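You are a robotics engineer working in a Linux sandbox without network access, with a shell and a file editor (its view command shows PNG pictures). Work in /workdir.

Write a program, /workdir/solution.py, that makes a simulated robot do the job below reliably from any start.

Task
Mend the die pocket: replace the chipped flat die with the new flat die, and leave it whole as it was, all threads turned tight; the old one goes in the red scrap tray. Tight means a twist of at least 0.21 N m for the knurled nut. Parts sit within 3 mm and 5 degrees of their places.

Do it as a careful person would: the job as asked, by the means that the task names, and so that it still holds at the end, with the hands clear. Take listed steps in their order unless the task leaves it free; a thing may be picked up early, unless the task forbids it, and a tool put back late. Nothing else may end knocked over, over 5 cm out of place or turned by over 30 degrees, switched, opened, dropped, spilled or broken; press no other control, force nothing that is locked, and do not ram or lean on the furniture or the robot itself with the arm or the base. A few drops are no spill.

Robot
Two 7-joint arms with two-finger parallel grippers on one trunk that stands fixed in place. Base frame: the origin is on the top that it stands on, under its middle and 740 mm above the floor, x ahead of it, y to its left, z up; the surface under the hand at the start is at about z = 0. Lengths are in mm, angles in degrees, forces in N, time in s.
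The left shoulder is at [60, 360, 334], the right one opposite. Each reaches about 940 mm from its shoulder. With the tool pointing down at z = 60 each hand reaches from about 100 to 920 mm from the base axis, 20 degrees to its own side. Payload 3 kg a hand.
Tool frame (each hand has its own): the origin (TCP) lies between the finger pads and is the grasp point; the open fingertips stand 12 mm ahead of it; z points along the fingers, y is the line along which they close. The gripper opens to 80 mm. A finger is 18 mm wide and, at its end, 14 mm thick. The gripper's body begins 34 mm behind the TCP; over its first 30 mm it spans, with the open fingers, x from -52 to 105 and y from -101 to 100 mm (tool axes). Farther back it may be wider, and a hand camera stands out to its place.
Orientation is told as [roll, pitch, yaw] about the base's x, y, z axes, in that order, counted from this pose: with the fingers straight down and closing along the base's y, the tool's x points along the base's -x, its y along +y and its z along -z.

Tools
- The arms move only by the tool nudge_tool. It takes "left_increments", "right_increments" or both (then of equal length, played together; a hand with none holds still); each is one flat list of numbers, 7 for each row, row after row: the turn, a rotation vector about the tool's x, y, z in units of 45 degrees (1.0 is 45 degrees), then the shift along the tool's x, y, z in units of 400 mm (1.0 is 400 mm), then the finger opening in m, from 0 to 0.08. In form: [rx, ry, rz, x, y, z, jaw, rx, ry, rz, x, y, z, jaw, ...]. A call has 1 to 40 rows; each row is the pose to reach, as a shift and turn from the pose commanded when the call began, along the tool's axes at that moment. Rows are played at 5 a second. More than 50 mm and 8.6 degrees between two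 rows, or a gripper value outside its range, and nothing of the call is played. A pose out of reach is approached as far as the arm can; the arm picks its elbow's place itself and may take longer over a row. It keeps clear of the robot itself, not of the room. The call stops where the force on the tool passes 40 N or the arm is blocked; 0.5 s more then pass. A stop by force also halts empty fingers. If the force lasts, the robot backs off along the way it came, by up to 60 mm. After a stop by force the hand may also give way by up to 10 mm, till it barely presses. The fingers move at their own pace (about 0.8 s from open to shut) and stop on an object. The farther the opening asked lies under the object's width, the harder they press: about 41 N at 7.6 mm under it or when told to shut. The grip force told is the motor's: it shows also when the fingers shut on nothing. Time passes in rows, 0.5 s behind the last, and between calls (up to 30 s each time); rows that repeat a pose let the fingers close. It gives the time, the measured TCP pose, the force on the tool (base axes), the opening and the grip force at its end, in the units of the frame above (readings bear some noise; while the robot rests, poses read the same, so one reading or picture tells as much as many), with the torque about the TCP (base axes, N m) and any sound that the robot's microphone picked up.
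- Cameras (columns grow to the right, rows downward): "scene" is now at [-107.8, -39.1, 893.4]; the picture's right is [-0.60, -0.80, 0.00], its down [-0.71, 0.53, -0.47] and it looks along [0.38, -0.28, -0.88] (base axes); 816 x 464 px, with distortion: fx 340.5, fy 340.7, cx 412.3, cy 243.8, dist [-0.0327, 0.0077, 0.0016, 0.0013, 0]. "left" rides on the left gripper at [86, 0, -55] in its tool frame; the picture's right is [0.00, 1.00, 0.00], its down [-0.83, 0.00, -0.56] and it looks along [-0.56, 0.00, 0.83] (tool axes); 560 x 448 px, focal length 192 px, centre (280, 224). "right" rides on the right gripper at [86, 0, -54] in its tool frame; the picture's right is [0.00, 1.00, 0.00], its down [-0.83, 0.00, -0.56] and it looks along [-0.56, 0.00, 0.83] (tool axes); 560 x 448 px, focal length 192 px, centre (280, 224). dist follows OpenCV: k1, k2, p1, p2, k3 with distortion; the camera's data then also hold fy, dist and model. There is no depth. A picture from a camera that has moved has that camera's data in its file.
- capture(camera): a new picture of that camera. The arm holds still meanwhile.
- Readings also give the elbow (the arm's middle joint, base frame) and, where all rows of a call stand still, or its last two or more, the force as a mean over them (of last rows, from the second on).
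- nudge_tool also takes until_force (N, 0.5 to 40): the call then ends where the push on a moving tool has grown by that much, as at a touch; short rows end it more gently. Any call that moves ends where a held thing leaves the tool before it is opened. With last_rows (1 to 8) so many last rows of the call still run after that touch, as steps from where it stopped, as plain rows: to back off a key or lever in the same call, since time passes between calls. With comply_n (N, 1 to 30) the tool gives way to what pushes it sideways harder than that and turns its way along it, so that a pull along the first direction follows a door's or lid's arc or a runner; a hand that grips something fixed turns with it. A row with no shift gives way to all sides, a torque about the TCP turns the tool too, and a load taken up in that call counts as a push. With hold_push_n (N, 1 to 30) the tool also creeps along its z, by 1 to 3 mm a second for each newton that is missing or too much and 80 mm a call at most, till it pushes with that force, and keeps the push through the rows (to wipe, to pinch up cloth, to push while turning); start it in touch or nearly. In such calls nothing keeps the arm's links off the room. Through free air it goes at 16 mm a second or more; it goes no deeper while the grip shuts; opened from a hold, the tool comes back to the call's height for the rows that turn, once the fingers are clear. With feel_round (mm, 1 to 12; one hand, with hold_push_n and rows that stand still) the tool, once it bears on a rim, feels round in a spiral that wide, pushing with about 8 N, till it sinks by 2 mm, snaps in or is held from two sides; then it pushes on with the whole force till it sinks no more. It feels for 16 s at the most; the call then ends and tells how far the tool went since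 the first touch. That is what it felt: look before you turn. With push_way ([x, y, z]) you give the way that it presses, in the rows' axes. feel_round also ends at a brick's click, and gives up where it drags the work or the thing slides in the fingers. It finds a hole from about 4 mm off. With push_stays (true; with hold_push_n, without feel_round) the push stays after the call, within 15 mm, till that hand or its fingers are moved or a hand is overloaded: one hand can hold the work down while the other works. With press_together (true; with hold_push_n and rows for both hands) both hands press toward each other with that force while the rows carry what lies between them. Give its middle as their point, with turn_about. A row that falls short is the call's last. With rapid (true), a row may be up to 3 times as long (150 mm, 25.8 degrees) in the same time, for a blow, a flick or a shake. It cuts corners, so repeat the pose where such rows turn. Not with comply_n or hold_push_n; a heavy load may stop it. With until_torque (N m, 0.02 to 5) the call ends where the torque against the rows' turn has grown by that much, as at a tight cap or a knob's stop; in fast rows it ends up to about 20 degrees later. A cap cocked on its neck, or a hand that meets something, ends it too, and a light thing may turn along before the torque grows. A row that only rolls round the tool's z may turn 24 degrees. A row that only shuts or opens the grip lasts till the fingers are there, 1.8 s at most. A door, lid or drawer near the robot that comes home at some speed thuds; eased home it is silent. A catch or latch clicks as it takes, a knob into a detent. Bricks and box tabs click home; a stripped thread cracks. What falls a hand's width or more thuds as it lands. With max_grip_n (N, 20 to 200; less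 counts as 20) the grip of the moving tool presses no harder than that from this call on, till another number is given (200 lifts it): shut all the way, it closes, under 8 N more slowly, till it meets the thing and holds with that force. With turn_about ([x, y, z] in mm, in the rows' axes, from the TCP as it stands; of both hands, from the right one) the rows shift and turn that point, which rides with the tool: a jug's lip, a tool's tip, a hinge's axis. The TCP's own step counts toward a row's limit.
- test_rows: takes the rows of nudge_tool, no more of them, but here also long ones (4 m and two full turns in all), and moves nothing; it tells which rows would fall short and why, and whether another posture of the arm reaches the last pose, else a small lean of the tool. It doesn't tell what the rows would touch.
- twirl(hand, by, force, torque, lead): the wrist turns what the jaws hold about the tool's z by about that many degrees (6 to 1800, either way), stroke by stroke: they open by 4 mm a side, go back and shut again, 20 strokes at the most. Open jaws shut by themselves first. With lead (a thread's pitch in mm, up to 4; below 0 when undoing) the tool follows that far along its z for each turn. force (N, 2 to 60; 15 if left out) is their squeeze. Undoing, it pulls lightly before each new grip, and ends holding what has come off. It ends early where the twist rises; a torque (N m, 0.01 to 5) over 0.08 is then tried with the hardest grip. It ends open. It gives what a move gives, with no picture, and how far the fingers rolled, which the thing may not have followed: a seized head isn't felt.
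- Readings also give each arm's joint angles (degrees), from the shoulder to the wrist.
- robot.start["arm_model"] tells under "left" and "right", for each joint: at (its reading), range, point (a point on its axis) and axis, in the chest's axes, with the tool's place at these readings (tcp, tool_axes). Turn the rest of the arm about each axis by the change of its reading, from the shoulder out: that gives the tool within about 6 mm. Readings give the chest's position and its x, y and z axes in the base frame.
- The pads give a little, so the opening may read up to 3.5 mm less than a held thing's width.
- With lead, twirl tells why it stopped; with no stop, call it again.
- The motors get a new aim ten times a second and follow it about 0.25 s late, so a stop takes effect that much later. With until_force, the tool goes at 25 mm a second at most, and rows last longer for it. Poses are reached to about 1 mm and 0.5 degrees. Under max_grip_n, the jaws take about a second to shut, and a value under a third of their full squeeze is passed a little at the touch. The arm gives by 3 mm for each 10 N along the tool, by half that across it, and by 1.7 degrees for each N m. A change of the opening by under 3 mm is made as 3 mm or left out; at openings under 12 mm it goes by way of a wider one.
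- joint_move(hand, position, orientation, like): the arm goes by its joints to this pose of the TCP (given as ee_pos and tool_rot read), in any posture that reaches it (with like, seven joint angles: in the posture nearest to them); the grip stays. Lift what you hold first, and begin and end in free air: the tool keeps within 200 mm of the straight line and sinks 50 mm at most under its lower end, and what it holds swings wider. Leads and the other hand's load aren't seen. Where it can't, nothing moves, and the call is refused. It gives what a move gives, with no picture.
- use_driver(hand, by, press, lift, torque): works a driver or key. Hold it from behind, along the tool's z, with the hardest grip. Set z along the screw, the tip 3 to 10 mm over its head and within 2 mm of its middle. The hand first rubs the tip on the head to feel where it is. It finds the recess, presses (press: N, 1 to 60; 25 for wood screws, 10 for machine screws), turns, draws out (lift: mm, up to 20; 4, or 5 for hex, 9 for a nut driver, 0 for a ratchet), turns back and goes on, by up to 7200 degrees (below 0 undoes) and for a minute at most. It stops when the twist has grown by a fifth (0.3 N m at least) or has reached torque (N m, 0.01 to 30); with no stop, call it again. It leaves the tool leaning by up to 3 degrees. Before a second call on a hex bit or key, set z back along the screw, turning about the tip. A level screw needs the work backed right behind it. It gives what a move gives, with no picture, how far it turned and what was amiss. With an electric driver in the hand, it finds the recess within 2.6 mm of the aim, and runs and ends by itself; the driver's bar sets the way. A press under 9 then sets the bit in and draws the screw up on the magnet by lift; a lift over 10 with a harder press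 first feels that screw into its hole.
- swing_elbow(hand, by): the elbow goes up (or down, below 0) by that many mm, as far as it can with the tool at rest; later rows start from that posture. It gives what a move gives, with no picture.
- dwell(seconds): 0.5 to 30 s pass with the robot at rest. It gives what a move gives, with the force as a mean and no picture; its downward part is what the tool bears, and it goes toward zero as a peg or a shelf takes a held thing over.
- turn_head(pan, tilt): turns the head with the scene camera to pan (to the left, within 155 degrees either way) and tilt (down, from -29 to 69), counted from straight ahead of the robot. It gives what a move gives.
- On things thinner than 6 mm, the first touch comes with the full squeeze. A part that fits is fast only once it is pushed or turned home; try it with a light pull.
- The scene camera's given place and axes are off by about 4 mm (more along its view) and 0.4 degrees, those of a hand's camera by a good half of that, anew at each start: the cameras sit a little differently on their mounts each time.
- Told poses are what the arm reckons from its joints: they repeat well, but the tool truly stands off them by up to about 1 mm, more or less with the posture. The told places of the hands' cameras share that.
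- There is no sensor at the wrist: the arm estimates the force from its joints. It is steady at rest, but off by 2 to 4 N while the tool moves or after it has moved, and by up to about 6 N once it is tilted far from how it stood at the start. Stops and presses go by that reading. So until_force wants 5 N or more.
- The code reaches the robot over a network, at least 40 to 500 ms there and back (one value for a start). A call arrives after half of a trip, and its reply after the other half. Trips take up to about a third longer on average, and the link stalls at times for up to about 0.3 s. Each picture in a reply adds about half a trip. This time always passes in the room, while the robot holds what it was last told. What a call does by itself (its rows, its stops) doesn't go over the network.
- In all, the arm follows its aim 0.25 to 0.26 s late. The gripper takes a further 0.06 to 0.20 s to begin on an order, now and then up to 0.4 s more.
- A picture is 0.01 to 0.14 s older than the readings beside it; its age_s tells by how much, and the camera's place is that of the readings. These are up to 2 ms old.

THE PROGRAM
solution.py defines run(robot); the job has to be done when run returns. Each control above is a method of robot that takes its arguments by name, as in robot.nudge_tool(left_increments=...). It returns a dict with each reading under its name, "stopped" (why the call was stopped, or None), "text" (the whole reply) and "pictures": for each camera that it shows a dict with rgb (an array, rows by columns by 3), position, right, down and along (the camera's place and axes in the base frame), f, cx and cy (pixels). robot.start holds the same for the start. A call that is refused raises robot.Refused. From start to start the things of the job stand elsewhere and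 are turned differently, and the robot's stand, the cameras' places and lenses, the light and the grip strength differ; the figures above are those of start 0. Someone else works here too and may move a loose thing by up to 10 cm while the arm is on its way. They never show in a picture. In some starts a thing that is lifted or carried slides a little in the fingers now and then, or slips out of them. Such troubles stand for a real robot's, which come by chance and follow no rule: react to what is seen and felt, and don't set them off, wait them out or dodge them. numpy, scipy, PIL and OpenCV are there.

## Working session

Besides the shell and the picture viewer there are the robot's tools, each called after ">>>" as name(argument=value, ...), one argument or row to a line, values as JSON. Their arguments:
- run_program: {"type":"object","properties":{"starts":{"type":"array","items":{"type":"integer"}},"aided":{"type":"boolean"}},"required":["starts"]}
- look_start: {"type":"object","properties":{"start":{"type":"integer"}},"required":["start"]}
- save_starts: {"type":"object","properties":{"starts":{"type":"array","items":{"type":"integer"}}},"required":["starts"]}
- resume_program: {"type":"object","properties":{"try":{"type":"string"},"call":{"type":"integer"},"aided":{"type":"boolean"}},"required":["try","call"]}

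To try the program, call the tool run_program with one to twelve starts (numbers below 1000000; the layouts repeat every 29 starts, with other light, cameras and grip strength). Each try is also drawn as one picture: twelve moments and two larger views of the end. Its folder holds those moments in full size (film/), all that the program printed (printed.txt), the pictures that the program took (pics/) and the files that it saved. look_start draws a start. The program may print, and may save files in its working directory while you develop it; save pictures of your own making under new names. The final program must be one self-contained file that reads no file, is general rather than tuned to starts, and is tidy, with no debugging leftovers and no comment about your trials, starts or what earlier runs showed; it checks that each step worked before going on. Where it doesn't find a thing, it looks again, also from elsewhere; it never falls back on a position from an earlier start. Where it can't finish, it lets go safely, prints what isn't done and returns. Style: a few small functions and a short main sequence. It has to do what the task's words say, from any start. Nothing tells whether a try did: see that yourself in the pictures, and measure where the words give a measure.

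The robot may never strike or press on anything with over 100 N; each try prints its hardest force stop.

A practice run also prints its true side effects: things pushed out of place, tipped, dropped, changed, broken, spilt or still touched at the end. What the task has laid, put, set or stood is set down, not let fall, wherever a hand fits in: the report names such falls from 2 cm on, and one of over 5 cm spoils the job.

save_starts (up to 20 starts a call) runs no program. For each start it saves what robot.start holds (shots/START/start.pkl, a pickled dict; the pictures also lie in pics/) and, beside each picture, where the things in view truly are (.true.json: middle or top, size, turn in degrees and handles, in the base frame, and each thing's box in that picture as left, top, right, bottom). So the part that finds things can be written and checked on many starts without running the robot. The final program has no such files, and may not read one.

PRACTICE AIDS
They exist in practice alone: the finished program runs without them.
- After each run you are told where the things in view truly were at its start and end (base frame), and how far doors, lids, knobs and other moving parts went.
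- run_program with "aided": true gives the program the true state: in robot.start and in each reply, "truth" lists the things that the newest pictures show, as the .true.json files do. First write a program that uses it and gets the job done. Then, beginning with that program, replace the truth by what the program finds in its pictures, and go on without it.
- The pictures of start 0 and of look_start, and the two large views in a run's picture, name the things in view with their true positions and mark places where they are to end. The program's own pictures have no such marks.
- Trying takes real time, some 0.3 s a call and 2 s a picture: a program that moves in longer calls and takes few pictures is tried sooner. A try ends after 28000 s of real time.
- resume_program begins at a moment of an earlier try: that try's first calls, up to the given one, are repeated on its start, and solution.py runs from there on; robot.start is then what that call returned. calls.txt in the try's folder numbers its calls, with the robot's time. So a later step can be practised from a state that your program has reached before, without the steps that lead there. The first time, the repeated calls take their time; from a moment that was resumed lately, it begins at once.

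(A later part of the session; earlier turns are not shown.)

```bash
cd /workdir && wc -l src/*.py && cat src/5_job.py
```

```text
  226 src/1_shapes.py
  214 src/2_vision.py
   75 src/3_bench.py
  208 src/4_arm.py
  547 src/5_job.py
 1270 total

# ---------------------------------------------------------------- the job

SURE, GOOD, FAIR = .68, .55, .42                        # qualities of a fit; a fair one does for what was expected
FLAT, FREE = (4, 4, 0, 0, 0, 4), (4, 4, 4, 5, 5, 5)     # how a thing may differ from a guess
HELD = (1.5, .3, 2, .3, 3, .3)                          # and how it may shift between the fingers
LOOKOUTS = [(330, -300), (120, -200), (330, 0), (330, 300), (420, -480), (120, 200)]
PITCHES = (0, 10, -10, 20, -20, 35, -35, 45, -45, 55)       # how the hand may lean on a part
ALONGS = np.array((0, 4, -4, 8, -8, 15, -15, 25, -25, 36, -36))     # and how far from its middle it may take it

Grip = namedtuple('Grip', 'cost awkward arm pose width opening')
Stage = namedtuple('Stage', 'poses strain')             # what gives its hand poses, and how awkward they may be
Goal = namedtuple('Goal', 'host seats')                 # poses on a thing, any of which will do
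TABLE = Goal(None, [])


class Job:
    def __init__(self, robot):
        self.robot, self.bench, self.random = robot, Bench(), np.random.default_rng(0)
        self.arms = [Arm(robot, side, self.bench) for side in ('left', 'right')]

    # ------------------------------------------------------------ looking

    def overview(self):
        """The table from above, with the arms out of the way."""
        for arm in self.arms:
            arm.park()
        self.robot.turn_head(pan=0, tilt=66)
        picture = self.robot.capture(camera='scene')['pictures']['scene']
        return View(picture, told_pose(picture))

    def survey(self):
        """Find the things from above, choose the arm for the pocket, and take a close look with its camera."""
        bench, overview = self.bench, self.overview()
        bench.measure(overview)
        for thing in (bench.pocket, bench.tray, bench.new_die):
            thing.place(next(bench.guesses(thing, [overview], True)))
        work = [bench.pocket.pose @ frame(x, 0, 60, yaw) for x in (-35, 35) for yaw in range(0, 360, 20)]
        self.arms.sort(key=lambda arm: arm.strain(work).clip(0, 100).sum())
        self.calibrate(self.find(bench.pocket, bench.pocket.pose))
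        for thing in (bench.new_die, bench.tray):
            self.find(thing, thing.pose)
        return True

    def calibrate(self, views):
        """Work out from pictures of the whole pocket how the camera sits on the hand."""
        arm, pocket = self.arm, self.bench.pocket
        fit = refine(Thing('', WHOLE), views, [], pocket.pose, FLAT, mount_give=arm.mount_give)
        pocket.place(fit.pose)
        arm.camera, arm.mount_give = arm.camera @ fit.mount, (0,) * 6

    def look_round(self, place):
        """Pictures of a place from four sides, or from as near to it as the hand gets."""
        arm, views = self.arm, []
        inward = (HUB - place) / max(np.linalg.norm(HUB - place), 1)
        for wrist in np.array((-135, -45, 45, 135)) * (1 if arm.polar(arm.pose)[3] < 0 else -1):
            for shift, z in product((0, 40, 80, 130, 200), (125, 180)):
                pose = arm.upright(place + shift * inward, z, wrist)
                if arm.strain(pose) < 70 and arm.room(pose, arm.jaw) > 10 and arm.route(pose):
                    arm.travel(pose)
                    views.append(arm.look())
                    break
        return views

    def spot(self, thing, views, hunch):
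        """The best fit of a thing that may be anywhere in these pictures, but is likeliest to be near this pose."""
        best = Fit(0, np.eye(4), np.eye(4))
        for lying in (True, False)[:1 + thing.loose] if views else ():
            for guess in chain([thing.pose, hunch], self.bench.guesses(thing, views, lying)):
                flips = [thing.rested(pose) if lying else pose for pose in guess @ FLIPS[:4 if thing.loose else 2]]
                for give in np.outer((1, 2), FLAT if lying else FREE):
                    fit = self.bench.fit(thing, views, flips, give, mount_give=self.arm.mount_give)
                    doubt = (.08 * (not lying) + .15 * self.bench.floats(thing, fit.pose)
                             + np.clip(apart(fit.pose, hunch) - 100, 0, 300) / 1200)
                    if fit.quality - doubt > best.quality:
                        best = fit._replace(quality=fit.quality - doubt)
                    if best.quality > SURE:
                        return best
        return best

    def hunches(self, thing, first):
        """Where to look for a thing: at this pose, where it seems to be from above, and all over the table."""
        yield first
        if not self.arm.load:
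            yield from self.bench.guesses(thing, [self.overview()], True)
        yield from (frame(*place) for place in LOOKOUTS)

    def find(self, thing, first):
        """Look round until the thing is seen from close by, or else settle for the best sighting."""
        hunches, seen, sightings = self.hunches(thing, first), [], []
        while (hunch := next(hunches, None)) is not None:
            if any(apart(hunch, other) < 60 for other in seen):
                continue
            seen.append(hunch)
            views = self.look_round(hunch[:2, 3])
            for host in (self.bench.pocket, self.bench.tray):       # what fell may have knocked them aside
                if thing.fell and apart(host.pose, hunch) < 170 and (fit := self.spot(host, views, host.pose)).quality > SURE:
                    host.place(fit.pose)
            fit = self.spot(thing, views, hunch)
            if fit.quality > FAIR and apart(fit.pose, hunch) < 120:
                sightings.append((fit, views))
                if thing.is_at(fit.pose, 8, 10) or fit.quality > (GOOD if apart(fit.pose, hunch) < 60 else SURE):
                    break
            if fit.quality > .3:
                hunches = chain([fit.pose], hunches)
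        if not sightings:
            raise GiveUp(f'the {thing.name} is nowhere to be seen')
        fit, views = max(sightings, key=lambda sighting: sighting[0].quality)
        self.bench.settle(thing, fit.pose)
        return views

    def confirm(self, thing, views, least=FAIR):
        """Whether the pictures show the thing about where it is thought to be. If so, its pose is put right."""
        before = thing.pose
        fit = self.bench.fit(thing, views, before @ FLIPS[:1 if thing.mark is None else 4],
                             FLAT if thing.tip(before) < 2 else FREE, .1, mount_give=self.arm.mount_give)
        if fit.quality < least or np.linalg.norm(fit.pose[:3, 3] - before[:3, 3]) > 6:
            return False
        self.bench.settle(thing, fit.pose)
        return True

    def track(self, thing, view=None, least=FAIR):
        """Make sure of a thing and of what it rests on. False if the hand had to go and look for one of them."""
        view = view or self.arm.look()
        for each in filter(None, (thing.host, thing)):
            if not self.confirm(each, [view], least if each.loose else GOOD):
                self.find(each, self.arm.pose)
                return False
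        return True

    def check_hold(self, view):
        """See how the part sits in the fingers; it may have slid down."""
        arm, part = self.arm, self.arm.load
        guesses = [raised(part.pose, -slide) for slide in (0, 3, 6)]
        fit = self.bench.fit(part, [view], guesses, HELD, axes=arm.pose[:3, :3])
        if fit.quality > FAIR:
            part.place(fit.pose, arm)

    # ------------------------------------------------------------ planning

    def pinches(self, part):
        """Hand poses from above that have the part between the fingers, each with its width there and a cost."""
        up, depth, options = part.pose[2, :3], part.depth(part.pose), []
        spins = np.degrees(np.arctan2(up[1], up[0])) + np.arange(0, 90, 15) if part.round else [0]
        for spin, quarter in product(spins, QUARTERS):
            upright = part.pose @ frame(yaw=spin) @ quarter
            length, width, height = part.half @ abs(quarter[:3, :3])
            if upright[2, 2] > .5 and abs(upright[2, 1]) < .75 and 10 * part.round < width < 30:
                deep, shallow = (4, 9) if part.round else (np.clip(height - 4, 4, 21), height + 4)
                for along, pitch, lift in product(ALONGS[abs(ALONGS) <= max(length - 7, 4)], PITCHES, (deep, shallow)):
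                    pose = upright @ frame(along, 0, max(lift, 13.7 + abs(pitch) / 13 - depth), pitch=pitch)
                    if tilt(pose) < 58 and (lift == deep or abs(along) < 20):
                        lean = 1.5 * tilt(pose) + 100 * abs(pose[2, 1])
                        options.append((pose, 2 * width, abs(along) + 2 * width + lean + 60 * (lift > deep)))
        return map(np.array, zip(*options))

    def grips(self, arm, part):
        """The ways to take the part that touch nothing else."""
        poses, widths, costs = self.pinches(part)
        strains, helper = arm.strain(poses), arm is not self.arms[0]
        costs += strains / 2 + 1000 * helper
        costs += self.random.uniform(0, 40 * max(len(part.trail) - 2, 0), len(costs))      # to get out of a rut
        awkward = (strains > 75) | (abs(poses[:, 2, 1]) > .5) | (helper and part.host is self.bench.pocket)
        for k in np.flatnonzero(strains < 100):
            for opening in widths[k] + (16, 7):
                if arm.room(poses[k], opening, part if part.round else None) > .6:
                    yield Grip(costs[k], awkward[k], arm, poses[k], widths[k], opening)
                    break

    def onto_seats(self, goal, arm, part, hold):
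        """Hand poses, with their costs, that bring the part, held like this, to the goal."""
        if arm.load and arm.balked or goal.host is self.bench.pocket and arm is not self.arms[0]:
            return [], []
        poses = (goal.host.pose @ np.array(goal.seats)[:, None] @ part.twins).reshape(-1, 4, 4) @ np.linalg.inv(hold)
        return poses, np.repeat(np.arange(len(goal.seats)), len(part.twins))

    def onto_table(self, spots, turns, tip, arm, part, hold):
        """The same for the table, with at most so many turns left and so far to tip."""
        poses, costs = [], []
        for pitch in PITCHES:
            lying = frame(pitch=pitch) @ hold
            if part.turns_left(lying) <= turns and part.tip(lying) < tip:
                poses += list(spots[arm][0] @ frame(*((0, 0, part.depth(lying)) - lying[:3, 3]), pitch=pitch))
                costs += list(spots[arm][1] + abs(pitch) + 3 * part.tip(lying))
        return np.array(poses), np.array(costs)

    def spots(self, arm, part, goal):
        """Free places on the table, each at all turns, with costs. They suit this arm and the one that goes on."""
        bench, taker = self.bench, self.arms[0]
        if goal.host is bench.tray:
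            taker = min(self.arms, key=lambda arm: max(arm.strain(bench.tray.pose @ FLIPS[:2]).min(), 60))
        poses = np.array([frame(*spot) for spot in bench.spots])[:, None] @ SPINS[::2]
        own, later = (each.strain(poses).clip(0, 200).reshape(-1, 4, 3) for each in (arm, taker))
        room = np.min([clearance(poses[:, 0], [Box(frame(), np.zeros(3))], obstacles) - margin for obstacles, margin
                       in ((bench.around(part), part.half[0]), (bench.fixtures[1:], 60))], axis=0)
        distance = np.linalg.norm(bench.spots - bench.pocket.pose[:3, 3], axis=1)
        costs = 2 * (60 - room).clip(0) + (200 - distance).clip(0) + distance / 10 + 1000 * (room < 30)
        costs += 2 * later.mean((1, 2)) + own.min((1, 2)) + (180 - room).clip(0) * (part.turns_left(part.pose) > 0)
        costs += (abs(bench.spots[:, 1]) - 300).clip(0) / 2         # well away from the table's edges
        costs += sum(40 * (np.linalg.norm(bench.spots - used, axis=1) < 70) for used in part.trail)
        best = []
        for k in np.argsort(costs):
            if len(best) < 7 and (np.linalg.norm(bench.spots[best] - bench.spots[k], axis=1) > 70).all():
                best.append(k)
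        return poses[best].reshape(-1, 4, 4), (costs[best, None] + np.tile(later[best].max(1), 4) / 2).ravel()

    def stages(self, part, goal):
        """Where to take a part, by preference: to the goal, or to the table, as near the right way up as can be."""
        spots = {arm: self.spots(arm, part, goal) for arm in self.arms}
        return ([Stage(partial(self.onto_seats, goal), strain) for strain in (50, 88) if goal.host] +
                [Stage(partial(self.onto_table, spots, *limits), 70) for limits in ((0, 8), (0, 28), (1, 8), (2, 8))])

    def releases(self, stage, arm, part, grip, leeway=0):
        """The best hand poses at which the part, taken with the hand at grip, can be let go at this stage."""
        hold = relative(grip, part.pose)
        poses, costs = stage.poses(arm, part, hold)
        if not len(poses):
            return []
        strains, width = arm.strain(poses), 2 * (part.half[0] if part.round else part.half @ abs(hold[1, :3]))
        costs = costs + strains + abs(arm.polar(poses)[:, 3] - arm.polar(grip)[3]) / 20
        fine = (strains < stage.strain + leeway) & (tilt(poses) < 58 + leeway / 4)
        for obstacles in (self.bench.fixtures[:1], self.bench.obstacles(part)):     # the table alone is quick to test
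            if fine.any():
                fine[fine] = clearance(poses[fine], hand_boxes(width + 8), obstacles) > .5 - leeway / 30
        return list(poses[fine][costs[fine].argsort()[:12]])

    def can_reach(self, pose):
        return self.arm.route(raised(pose, HOVER), pose) is not None

    def choose_grip(self, part, goal):
        """A grip from which the part can be taken on, if there is one. The other arm helps if need be."""
        grips = sorted((grip for arm in self.arms for grip in self.grips(arm, part)), key=lambda grip: grip.cost)
        refused = set()
        for awkward, stage, (k, grip) in product((False, True), self.stages(part, goal), enumerate(grips)):
            if grip.awkward == awkward and k not in refused and (releases := self.releases(stage, grip.arm, part, grip.pose)):
                self.use(grip.arm)
                if not self.can_reach(grip.pose):
                    refused.add(k)
                elif any(map(self.can_reach, releases)):
                    return grip
        return None

    def slides(self, arm, part):
        """Shifts, the best first, by which the part can slide to where it is easier to take; lengthwise is safest."""
        poses, widths, costs = self.pinches(part)
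        hands, options = poses[np.argsort(costs + 3 * tilt(poses))[:24]], []
        for way, length in product(range(0, 360, 15), (30, 60, 100, 150)):
            shifts = np.array([frame(*step * frame(yaw=way)[:3, 0]) for step in range(0, length + 1, 10)])
            gaps = self.bench.gaps(part, shifts @ part.pose)
            if gaps.min() > min(gaps[0] - 1, 5):
                room = clearance(shifts[-1] @ hands, hand_boxes(widths.min() + 16), self.bench.obstacles(part)[1:])
                sideways = abs(np.sin(np.radians(way - yaw_of(part.pose)))) * (part.half[0] - part.half[1])
                cramp = (arm.strain(shifts[-1] @ hands) + 4 * (15 - room).clip(0)).min()
                rut = sum(np.linalg.norm((shifts[-1] @ part.pose)[:3, 3] - used) < 40 for used in part.trail)
                options.append((cramp + 3 * sideways + 40 * rut + length / 5, shifts[-1]))
        return [shift for cost, shift in sorted(options, key=lambda option: option[0]) if cost < 200]

    def choose_drag(self, arm, part):
        """A path on which the shut fingers, pressing on the part's top, can slide it. They right themselves if they can."""
        top = part.pose[2, 3] + part.depth(frame(roll=180) @ part.pose) + 12
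        places = [part.pose @ frame(along * (part.half[0] - part.half[1])) for along in (0, .95, -.95)[:3 - 2 * part.round]]
        touches = np.array([frame(*place[:2, 3], top, *angles) for place, *angles
                            in product(places, range(0, 360, 15), (0, 15, 30, -15, -30), (0, 20, -20))])
        costs = arm.strain(touches) + tilt(touches) + 1000 * (arm.room(touches, 0, part) < 2)
        touches = list(filter(self.can_reach, touches[np.argsort(costs)[:min(np.sum(costs < 160), 40)]]))
        for shift, touch in product(self.slides(arm, part) if touches else (), touches):
            for end in (shift @ frame(*touch[:3, 3], yaw_of(touch)), shift @ touch):
                if arm.room(end, 0, part) > 2:
                    drag = [touch, *arm.between(touch, end, 5, 4)]
                    if arm.room(drag, 0, part).min() > 2 and arm.route(raised(touch, HOVER), *drag[::4], end):
                        return drag
        return None

    def choose_release(self, part, goal):
        for stage in self.stages(part, goal):
            for release in self.releases(stage, self.arm, part, self.arm.pose, leeway=20):
                if self.can_reach(release):
                    return release
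        raise Mishap(f'there is no place to put the {part.name}')

    # ------------------------------------------------------------ handling

    def use(self, arm):
        if arm is not self.arm:
            self.arm.park()
            self.arm = arm

    def drag(self, part):
        """Slide a part that no hand can take out of its corner."""
        for arm in self.arms:
            self.use(arm)
            if drag := self.choose_drag(arm, part):
                break
        else:
            raise GiveUp(f'the {part.name} lies where no hand can take it')
        arm.jaw = 0
        arm.travel(raised(drag[0], HOVER))
        arm.lower(drag[0])
        arm.press(drag[:1] * 4 + drag, 10)
        part.trail.append(part.pose[:3, 3])
        part.place(frame(*(drag[-1] - drag[0])[:3, 3]) @ part.pose)
        self.back_off(part)

    def approach(self, part, pose, opening):
        """Bring the open fingers round the part, following it if it is a little off. False if it has been moved."""
        arm, before = self.arm, part.pose
        arm.jaw = opening
        arm.travel(raised(pose, HOVER))
        if not self.track(part) or not part.is_at(before, 6, 6):
            arm.snags.append(pose)
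            return False
        hold = relative(pose, before)
        if part.round:
            pose = frame(*(part.pose - before)[:3, 3]) @ pose
        else:
            pose = min(part.pose @ part.twins @ np.linalg.inv(hold), key=arm.miss)
        arm.move(raised(pose, HOVER))
        arm.descend(pose)
        if not self.confirm(part, [arm.look()]) or np.linalg.norm((relative(arm.pose, part.pose) - hold)[:3, 3]) > 4:
            raise arm.snag(f'the {part.name} is not between the fingers')
        return True

    def lift(self, part, width):
        """Shut the fingers on the part and raise it. False if it is fast."""
        arm, start, hold = self.arm, self.arm.pose, relative(self.arm.pose, part.pose)
        arm.set_jaw(0)
        if not width - 4.5 < arm.gap < width + 2:
            raise arm.snag(f'the fingers did not close on the {part.name}')
        hold[1, 3] = 0
        arm.load, arm.load_gap, arm.due, arm.balked = part, arm.gap, part.pose, False
        part.place(arm.pose @ hold, arm)
        if arm.move(raised(arm.pose, HOVER), until_force=13 if part.round else 22):
            arm.move(start, 3)
            self.let_go(arm.due)
            return False
        self.check_hold(arm.look())
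        return True

    def let_go(self, pose):
        part, self.arm.load = self.arm.load, None
        self.bench.settle(part, pose)
        part.fell = False
        self.arm.set_jaw(self.arm.gap + 10)

    def put(self, part, goal):
        """Set the part down at the goal, or on the table if it has to be taken anew, and see where it rests."""
        arm = self.arm
        release = self.choose_release(part, goal)
        target = release @ part.offset
        host = self.bench.host_at(target)
        seat = relative(host.pose, target) if host else None
        arm.travel(raised(release, HOVER))
        view = arm.look()
        self.check_hold(view)
        if host and not self.track(host, view):
            return
        arm.due = target = host.pose @ seat if host else target
        release = target @ np.linalg.inv(part.offset)
        arm.move(raised(release, HOVER))
        arm.lower(release)
        self.press_home(part, target)
        self.let_go(target)
        part.trail.append(target[:3, 3])
        arm.move(raised(arm.pose, HOVER))
        self.track(part)

    def press_home(self, part, target):
        """If the part bears too high up, it has slid in the fingers or it rests on a rim and has to be felt in."""
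        for attempt in range(3):
            if part.pose[2, 3] > target[2, 3] + 1.5:
                self.check_hold(self.arm.look())
            if part.pose[2, 3] < target[2, 3] + 3.5:
                return
            if attempt < 2:
                self.arm.press([self.arm.pose] * 3, 8, feel_round=3)
        self.arm.balked = True
        raise Mishap(f'the {part.name} does not go down into its place')

    def has_arrived(self, part, goal):
        if part.host is not goal.host or goal.host and part.fell:
            return False
        if goal.host is self.bench.pocket:
            return part.is_at(goal.host.pose @ goal.seats[0], 2.5, 4.5)
        return part.pose[2, 3] - part.depth(part.pose) < 7

    def carry(self, part, goal):
        """Take the part one stage nearer to the goal. True once it is there."""
        if not self.arm.load:
            if self.has_arrived(part, goal):
                part.trail.clear()
                return True
            grip = self.choose_grip(part, goal)
            if grip is None:
                self.drag(part)
            if grip is None or not self.approach(part, grip.pose, grip.opening):
                return False
            self.read_label(part)
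            if not self.lift(part, grip.width):
                raise Mishap(f'the {part.name} does not come free')
        self.put(part, goal)
        return False

    def read_label(self, part):
        """The new die goes in the way round that the old one's label shows."""
        if part is self.bench.old_die and self.bench.new_die.mark is None:
            self.bench.new_die.mark = Mark(self.arm.look().face(part.pose, part, (26, 44)), 3)

    def persist(self, step, *arguments):
        """Repeat a step until it has worked; after a mishap, back off and look for the step's part again first."""
        shaken = False
        for _ in range(30):
            try:
                if shaken:
                    self.back_off(*arguments[:1])
                if shaken or not self.arm.load:
                    self.arm.unwind()
                shaken = False
                if step(*arguments):
                    for arm in self.arms:
                        arm.snags.clear()
                    return
            except Mishap as mishap:
                print(f'Trying again: {mishap}.')
                shaken = True
        raise GiveUp('it failed again and again')

    def back_off(self, part=None):
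        arm = self.arm
        if not arm.load and arm.gap > 3:
            arm.set_jaw(max(arm.jaw, arm.gap + 8))
        with suppress(Mishap):
            arm.move(raised(arm.pose, np.clip(125 - arm.pose[2, 3], 0, HOVER)), 2)
        if part and not arm.load:
            arm.set_jaw(max(arm.jaw, 28))
            self.track(part, least=SURE)

    # ------------------------------------------------------------ threads

    def around(self, nut, yaw):
        return frame(*nut.pose[:2, 3], nut.pose[2, 3] + 4, yaw)

    def choose_stroke(self, nut):
        """The hand's yaw round the nut and the widest anticlockwise swing that it can make from there."""
        arm = self.arm
        for span in (160, 115, 69, 46):
            swings = [[self.around(nut, start + turn) for turn in np.linspace(0, span, 8)] for start in range(0, 360, 12)]
            swings = [swing for swing in swings if arm.strain(swing).max() < 100 and arm.room(swing, 40, nut).min() > .6
                      and arm.polar(swing[0])[3] < arm.polar(swing[-1])[3]]
            for swing in sorted(swings, key=lambda swing: arm.strain(swing).max())[:3]:
                if arm.route(raised(swing[0], HOVER), swing[0], swing[-1]):
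                    return yaw_of(swing[0]), span
        raise GiveUp('there is no room to turn the nut')

    def turn(self, nut, yaw, span, total):
        """Turn the nut anticlockwise by the total angle, in strokes from this yaw that are no wider than the span."""
        arm, count = self.arm, int(np.ceil(abs(total) / span))
        for _ in range(count):
            arm.move(self.around(nut, yaw), 1.8)
            arm.roll(0, total / count)
            if not 24 < arm.gap < 30:
                raise Mishap('the fingers did not close on the nut')
            nut.offset = raised(nut.seat, np.clip(self.height(nut) + total / count / 360 * PITCH, 0, THREAD))
            arm.roll(40, -total / count)

    def height(self, nut):
        return nut.offset[2, 3] - nut.seat[2, 3]

    def on_stud(self, nut):
        return nut.host is self.bench.pocket and nut.is_at(nut.host.pose @ raised(nut.seat, THREAD / 2), THREAD, 8)

    def unscrew(self, nut):
        """Undo the nut until it lifts off its stud."""
        if self.arm.load or not self.on_stud(nut):
            return True
        yaw, span = self.choose_stroke(nut)
        if not self.approach(nut, self.around(nut, yaw), 44):
            return False
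        self.turn(nut, yaw, span, 360 * (THREAD - self.height(nut)) / PITCH + 230)
        return self.lift(nut, 28)

    def screw_on(self, nut):
        """Set the nut on its stud, run it down, and tighten it until the wrist has twice felt more than enough twist."""
        arm, pocket = self.arms[0], self.bench.pocket
        if self.arm.load or nut.fell or not self.on_stud(nut):
            self.persist(self.carry, nut, Goal(pocket, [raised(nut.seat, THREAD)]))
        yaw, span = self.choose_stroke(nut)
        if not self.approach(nut, self.around(nut, yaw + span), 44):
            return False
        self.turn(nut, yaw + span, span, -360 * self.height(nut) / PITCH)
        checks = []
        while checks[-2:] != [True, True]:
            if len(checks) > 15:
                raise Mishap('the nut does not get tight')
            arm.move(self.around(nut, yaw + span), 1.8)
            checks.append(arm.twist(min(span, 120), 1.4 * TIGHT))
            arm.move(self.around(nut, yaw + span), 1.8)
            self.turn(nut, yaw + span, span, -45)       # on to where the fingers slide on the knurl
        arm.move(raised(arm.pose, HOVER))
        self.track(nut)
        return nut.is_at(pocket.pose @ nut.seat, 2, 4)

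    # ------------------------------------------------------------ finishing

    def inspect(self):
        bench = self.bench
        views = self.find(bench.pocket, bench.pocket.pose)
        for part in (bench.new_die, *bench.clamps, *bench.nuts):
            if not (self.confirm(part, views) and part.is_at(bench.pocket.pose @ part.seat, 3, 5)):
                raise GiveUp(f'the {part.name} does not seem to sit in its place')
        return True

    def withdraw(self):
        """Set down what is still in the hand, and take the hand away."""
        arm = self.arm
        if arm.load:
            arm.move(raised(arm.pose, -arm.pose[2, 3]), until_force=6)
            self.let_go(arm.load.pose)
        self.back_off()
        arm.park()
        return True


def run(robot):
    job = Job(robot)
    bench = job.bench
    in_tray = Goal(bench.tray, [frame(x, 0, z, yaw, roll=roll) for (z, roll), yaw, x
                                in product(((8, 0), (1, 90)), (0, 25, -25), (0, 18, -18))])
    steps = [('find the pocket, the tray and the new die', job.survey)]
    for nut in bench.nuts:
        steps += [('undo a nut', job.unscrew, nut), ('lay a nut aside', job.carry, nut, TABLE)]
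    steps += [('lay a clamp aside', job.carry, clamp, TABLE) for clamp in bench.clamps]
    steps += [('put the chipped die in the scrap tray', job.carry, bench.old_die, in_tray)]
    steps += [(f'put the {part.name} in its place', job.carry, part, Goal(bench.pocket, [part.seat]))
              for part in (bench.new_die, *bench.clamps)]
    steps += [('screw a nut on tight', job.screw_on, nut) for nut in bench.nuts]
    steps += [('check the whole pocket', job.inspect)]
    try:
        while steps:
            job.persist(*steps[0][1:])
            steps.pop(0)
        print('The die pocket is mended.')
    except GiveUp as reason:
        print(f'Stopped: {reason}. Not done: {"; ".join(step[0] for step in steps)}.')
    with suppress(GiveUp):
        job.persist(job.withdraw)
```

```bash
cd /workdir && cat src/1_shapes.py src/3_bench.py
```

```text
"""Mend the die pocket: nuts and clamps off, chipped die to the tray, new die in, clamps and nuts on.

Lengths are in mm and angles in degrees. Poses are 4 x 4 matrices in the base frame. A hand's frame
is its tool frame turned half round about y, so that a hand pointing down has its z axis up.
"""
from collections import namedtuple
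from contextlib import suppress
from functools import partial
from itertools import chain, product

import cv2
import numpy as np
from scipy.ndimage import grey_closing
from scipy.spatial.transform import Rotation


class Mishap(Exception):
    """A step did not work; it can be tried again after a fresh look."""


class GiveUp(Exception):
    """The job cannot be finished."""


# ---------------------------------------------------------------- geometry

def frame(x=0., y=0., z=0., yaw=0., pitch=0., roll=0.):
    pose = np.eye(4)
    pose[:3, :3] = Rotation.from_euler('ZYX', [yaw, pitch, roll], degrees=True).as_matrix()
    pose[:3, 3] = x, y, z
    return pose


def nudged(pose, step, axes=np.eye(3)):
    """The pose(s) shifted by step[:3] and turned about their origin by step[3:], both along axes."""
    out = np.array(pose)
    out[..., :3, :3] = Rotation.from_rotvec(step[..., 3:] @ axes.T, degrees=True).as_matrix() @ out[..., :3, :3]
    out[..., :3, 3] += step[..., :3] @ axes.T
    return out


def raised(pose, height):
    return frame(z=height) @ pose


def placed(pose, points):
    return points @ np.swapaxes(pose[..., :3, :3], -1, -2) + pose[..., None, :3, 3]


def relative(origin, pose):
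    return np.linalg.inv(origin) @ pose


def apart(pose, other):
    """The distance across the table."""
    return np.linalg.norm((pose - other)[..., :2, 3], axis=-1)


def tilt(pose):
    return np.degrees(np.arccos(np.clip(pose[..., 2, 2], -1, 1)))


def yaw_of(pose):
    return np.degrees(np.arctan2(pose[1, 0], pose[0, 0]))


def wrap(angle):
    return (angle + 180) % 360 - 180


def grid(*axes):
    return np.array(list(product(*axes)), float)


# ---------------------------------------------------------------- the things of the job

WOOD, BLUE, RED, YELLOW, GREY, DARK = 1, 2, 4, 8, 16, 32
METAL = GREY | DARK
CORNERS = grid((-1, 1), (-1, 1), (-1, 1))
FLIPS = [frame(), frame(yaw=180), frame(roll=180), frame(pitch=180)]
RESTS = [frame(), frame(roll=90), frame(pitch=90)]
QUARTERS = [frame(yaw=yaw) @ flip @ rest for rest in RESTS for flip in FLIPS for yaw in (0, 90)]
SPINS = [frame(yaw=yaw) for yaw in range(0, 360, 15)]

# A box or an upright cylinder. edges names the ones that show well: 'outline', 'top', 'level', 'all' or none.
Solid = namedtuple('Solid', 'centre size colours edges round', defaults=('', False))
Box = namedtuple('Box', 'pose half colours', defaults=(0,))
Mark = namedtuple('Mark', 'picture line')       # at two pixels to the mm, with the width of its dark lines

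POCKET = [Solid((0, 0, 0), (148.4, 90.6, 16), BLUE, 'outline')] + [
    solid for side in (-1, 1) for solid in (
        Solid((33.2 * side, 24.1, 25), (28.2, 39.8, 34), METAL, 'top'),     # post
        Solid((53.4 * side, -10, 15.4), (11, 28, 14.8), METAL, 'top'),      # end stop
        Solid((33.1 * side, -21.5, 11.5), (23, 5.8, 7), METAL, 'top'),      # front lip
        Solid((33.1 * side, 16, 55), (8, 8, 26), METAL),                    # stud
        Solid((33.1 * side, 34, 47), (6, 6, 10), METAL))]                   # pin
TRAY = [Solid((0, 0, 0), (161, 100, 26), RED, 'outline')]                   # as its rounded rim makes it look
TRAY_WALLS = [Solid((0, 0, -11), (160, 100, 4), RED)] + [
    solid for side in (-1, 1) for solid in (Solid((77 * side, 0, 2), (6, 100, 30), RED),
                                            Solid((0, 47 * side, 2), (160, 6, 30), RED))]
OLD_DIE = [Solid((0, 0, 0), (90, 20, 34), METAL | RED, 'all')]
NEW_DIE = [Solid((0, 0, 0), (90, 20, 34), METAL, 'all')]
CLAMP = [Solid((0, 0, 0), (50.4, 26.4, 12), YELLOW, 'level'),
         Solid((-1, 0, 0), (8.3, 8.3, 12), METAL, 'all', True),             # hole for the stud
         Solid((17, 0, 0), (6.5, 6.5, 12), METAL, 'all', True)]             # hole for the pin
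NUT = [Solid((0, 0, 0), (27.8, 27.8, 10), DARK, 'outline', True),
       Solid((0, 0, -8), (15, 15, 6), DARK, '', True),                      # collar
       Solid((0, 0, -3), (8.5, 8.5, 16), METAL, 'all', True)]               # bore

STAND = [Solid((0, 0, 225), (80, 80, 450), METAL)] + [                      # the robot's mast and its arms' feet
    Solid((x, 360 * side, size[2] / 2), size, METAL) for side in (-1, 1)
    for x, size in ((60, (140, 90, 300)), (20, (190, 130, 300)), (-10, (165, 186, 15)))]
HAND = [Solid((5, 0, 40), (78, 202, 12), 0), Solid((9, 0, 80), (86, 202, 70), 0),       # the gripper's body
        Solid((-53, 0, 44), (44, 50, 20), 0), Solid((-68, 0, 84), (74, 50, 60), 0),     # its camera
        Solid((0, 0, 184), (96, 96, 140), 0)]                                           # the wrist

DIE_SEAT = frame(0, -6.8, 25)
CLAMP_SEATS = [frame(33.1 * side, 17.1, 48, yaw=90) for side in (-1, 1)]
NUT_SEATS = [frame(33.1 * side, 16.1, 65) for side in (-1, 1)]
THREAD, PITCH, TIGHT = 7.5, 1.25, 0.21      # a nut's travel and lead in mm, its least twist in N m
WHOLE = POCKET + [solids[0]._replace(centre=seat[:3, 3], size=abs(seat[:3, :3]) @ solids[0].size)
                  for solids, seats in ((OLD_DIE, [DIE_SEAT]), (CLAMP, CLAMP_SEATS), (NUT, NUT_SEATS)) for seat in seats]


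def edge_points(solid):
    """Rows of [point, normal of one face, normal of the other] along a solid's edges."""
    half, axes = np.divide(solid.size, 2), np.eye(3)
    if solid.round:
        turns = np.linspace(0, 2 * np.pi, int(1.6 * solid.size[0]), endpoint=False)
        rows = [(half * (out + cap), out, cap) for cap in (axes[2], -axes[2])
                for out in np.c_[np.cos(turns), np.sin(turns), 0 * turns]]
    else:
        rows = [(half * (a * axes[k - 1] + b * axes[k - 2]) + along * axes[k], a * axes[k - 1], b * axes[k - 2])
                for k, a, b in product(range(3), (-1, 1), (-1, 1))
                for along in np.linspace(3 - half[k], half[k] - 3, int(half[k] / 1.3))]
    return [(point + solid.centre, a, b) for point, a, b in rows
            if {'top': a[2] + b[2] > 0, 'level': a[2] + b[2] != 0}.get(solid.edges, True)]


class Thing:
    """A rigid thing. Its first solid is its body; twins are the turns that leave it as it was."""

    def __init__(self, name, solids, twins=FLIPS[:1], loose=True, walls=None, mark=None):
        self.name, self.solids, self.walls, self.twins = name, solids, walls or solids, np.array(twins)
        self.half, self.colours, self.round = np.divide(solids[0].size, 2), solids[0].colours, solids[0].round
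        self.loose = loose          # whether it is handled, and so may come to lie any way up
        self.mark = mark            # what its top face shows, which tells its ends apart
        self.seat = None            # its place on the pocket
        self.fell = False           # whether it came to where it is by a fall
        self.trail = []             # where it has been set down on the way to its goal
        self.host = self.offset = None
        rows = [(row, k, solid.edges != 'outline') for k, solid in enumerate(solids) if solid.edges
                for row in edge_points(solid)]
        self.edges, self.owners, self.creases = map(np.array, zip(*rows))

    @property
    def pose(self):
        if self.host is None:
            return self.offset
        return None if self.host.pose is None else self.host.pose @ self.offset

    def place(self, pose, host=None):
        """Note where it is, and which hand or thing it moves with."""
        self.host, self.offset = host, pose if host is None else relative(host.pose, pose)

    def is_at(self, pose, distance, angle):
        misses = relative(pose, self.pose @ self.twins)
        angles = tilt(misses) if self.round else np.degrees(Rotation.from_matrix(misses[:, :3, :3]).magnitude())
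        return np.linalg.norm(misses[0, :3, 3]) < distance and angles.min() < angle

    def depth(self, pose):
        """How far it reaches below its middle."""
        up = pose[..., 2, :3]
        spread = np.stack([np.hypot(up[..., 0], up[..., 1]), 0 * up[..., 1], up[..., 2]], -1) if self.round else up
        return np.max([abs(spread) @ solid.size / 2 - up @ solid.centre for solid in self.solids], axis=0)

    def upward(self, pose):
        """The direction, in its own frame, that will point up once it is let go like this on the table."""
        up = pose[2, :3]
        sides = np.array([(*up[:2], 0), (0, 0, up[2])]) if self.round else np.diag(up)
        side = sides[(np.linalg.norm(sides, axis=1) / self.half[-len(sides):]).argmax()]
        return side / np.linalg.norm(side)

    def tip(self, pose):
        """By what angle it will tip once it is let go like this."""
        return np.degrees(np.arccos(min(self.upward(pose) @ pose[2, :3], 1)))

    def turns_left(self, pose):
        """How often it must be turned over in the hand to get it from there the right way up."""
        up = self.upward(pose)
        span = abs(np.cross(up, (0, 0, 1))) @ self.half     # the jaws close along the axis of the turn
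        return 0 if (self.twins[:, 2, :3] @ up).max() > .9 else 1 if 0 < span < 30 else 2

    def rested(self, pose):
        axis = np.cross(pose[:3, :3] @ self.upward(pose), (0, 0, 1))
        pose = nudged(pose, np.r_[0, 0, 0, axis / (np.linalg.norm(axis) + 1e-9) * self.tip(pose)])
        return raised(pose, self.depth(pose) - pose[2, 3])


def boxes(pose, solids):
    return [Box(pose @ frame(*solid.centre), np.divide(solid.size, 2), solid.colours) for solid in solids]


def hand_boxes(jaw):
    """The two finger pads and their links, then the gripper's body, its camera and the wrist, in the hand's frame."""
    fingers = [box for side in (-1, 1) for box in (
        Box(frame(0, side * (jaw / 2 + 7.5), -1), np.array((9, 7, 11))),
        Box(frame(0, side * (jaw / 2 + 20), 25, roll=-30 * side), np.array((8, 7, 17))))]
    return fingers + boxes(frame(), HAND)


def clearance(poses, carried, fixed):
    """For each pose of a frame that carries boxes, how far at least they stay from the fixed ones."""
    a, b = np.array([box.half for box in carried]), np.array([box.half for box in fixed])[:, None, None]
    between = (np.linalg.inv([box.pose for box in fixed])[:, None, None] @ np.reshape(poses, (-1, 1, 4, 4))
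               @ np.array([box.pose for box in carried]))
    turn, shift = between[..., :3, :3], between[..., :3, 3]
    along_fixed = abs(shift) - b - (abs(turn) * a[:, None]).sum(-1)
    along_carried = abs((turn * shift[..., None]).sum(-2)) - a - (abs(turn) * b[..., None]).sum(-2)
    return np.maximum(along_fixed, along_carried).max(-1).min((0, 2))


def clamp_mark():
    x, y = np.meshgrid(np.arange(-23, 23.1, .5), np.arange(-8, 8.1, .5))
    return Mark(np.float32((np.hypot(x + 1, y) > 4.5) & (np.hypot(x - 17, y) > 3.7)), 6)


class Bench:
    """The table and what is known of the things on it."""

    def __init__(self):
        self.pocket = Thing('die pocket', POCKET, loose=False)
        self.tray = Thing('scrap tray', TRAY, FLIPS[:2], loose=False, walls=TRAY_WALLS)
        self.old_die, self.new_die = Thing('chipped die', OLD_DIE, FLIPS), Thing('new die', NEW_DIE)
        self.clamps = [Thing('clamp', CLAMP, FLIPS[::2], mark=clamp_mark()) for _ in CLAMP_SEATS]
        self.nuts = [Thing('nut', NUT, SPINS) for _ in NUT_SEATS]
        riders = [self.old_die, *self.clamps, *self.nuts]
        for rider, seat in zip(riders, [DIE_SEAT, *CLAMP_SEATS, *NUT_SEATS]):
            rider.host, rider.offset, rider.seat = self.pocket, seat, seat
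        self.new_die.seat = DIE_SEAT
        self.things = [self.pocket, self.tray, self.new_die, *riders]
        self.stand = boxes(frame(), STAND)
        self.fixtures = [Box(frame(z=-50), np.array((2000, 2000, 50)))] + [     # higher up, the arms keep clear unaided
            Box(frame(*centre[:2]), np.array((size[0] / 2, size[1] / 2, min(size[2], 25)))) for centre, size, *_ in STAND]
        self.lanes, self.ends = np.arange(-450, 451, 30), np.full(31, 700)
        self.spots = np.zeros((0, 3))

    def measure(self, view):
        """Take from an overview where the bare table ends, and where there is room to set things down."""
        wood = np.uint8(view.colours == WOOD)
        points = grid(np.arange(400, 711, 10), self.lanes, [0])
        bare = read(cv2.erode(wood, np.ones((9, 9))), view.project(points))
        self.ends = grey_closing((bare * points[:, 0]).reshape(-1, len(self.lanes)).max(0, initial=400), 7) + 10
        self.fixtures += [Box(frame(end, lane, 0, pitch=26) @ frame(100, 0, 150), np.array((100, 25, 150)))
                          for end, lane in zip(self.ends, self.lanes)]      # the leaflet leans back from there
        points = grid(np.arange(130, 560, 30), np.arange(-480, 481, 30), [0])
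        self.spots = points[read(cv2.blur(np.float32(wood), (33, 33)), view.project(points)) > .97]

    def on_table(self, points):
        x, y = points[:, 0], points[:, 1]
        return (x > -80) & (abs(y) < 650) & (x < np.interp(y, self.lanes, self.ends))

    def around(self, *left_out):
        """The boxes of all things whose place is known, but for these."""
        return [box for thing in self.things if thing not in left_out and thing.pose is not None
                for box in boxes(thing.pose, thing.walls)]

    def obstacles(self, *left_out):
        return self.fixtures + self.around(*left_out)

    def guesses(self, thing, views, lying):
        riders = [rider for rider in self.things if rider.host is thing]
        return search(thing, views, self.around(thing, *riders), self.on_table, lying)

    def fit(self, thing, views, guesses, give, favour=0, **freedom):
        """The best fit from these guesses, with some favour for the first; the thing's mark tells its ends apart."""
        host, offset, fits = thing.host, thing.offset, []
        for guess in guesses:
            thing.place(guess)
            fits.append(refine(thing, views, self.stand + self.around(thing), guess, give, **freedom))
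        thing.host, thing.offset = host, offset
        return max(fits, key=lambda fit: fit.quality + .15 * shows_mark(thing, views, fit.pose) + favour * (fit is fits[0]))

    def host_at(self, pose):
        """The pocket or the tray, if the pose lies over it."""
        return next((host for host in (self.pocket, self.tray)
                     if (abs(relative(host.pose, pose)[:2, 3]) < host.half[:2]).all()), None)

    def gaps(self, thing, poses):
        """For each pose of a thing, how far its body is from all but the table."""
        return clearance(poses, boxes(frame(), thing.solids[:1]), self.obstacles(thing)[1:])

    def floats(self, thing, pose):
        return abs(pose[2, 3] - thing.depth(pose)) > 7 and self.gaps(thing, pose)[0] > 3

    def settle(self, thing, pose):
        """Note a thing's pose. What has nothing to lean on is levelled; what rests on another thing moves with it."""
        host = self.host_at(pose) if thing.loose else None
        alone = self.gaps(thing, pose)[0] > 3
        flat = thing.tip(pose) < (32 if alone else 5) and pose[2, 3] - thing.depth(pose) < (8 if alone else 2.5)
        thing.place(thing.rested(pose) if flat and not host else pose, host)
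```

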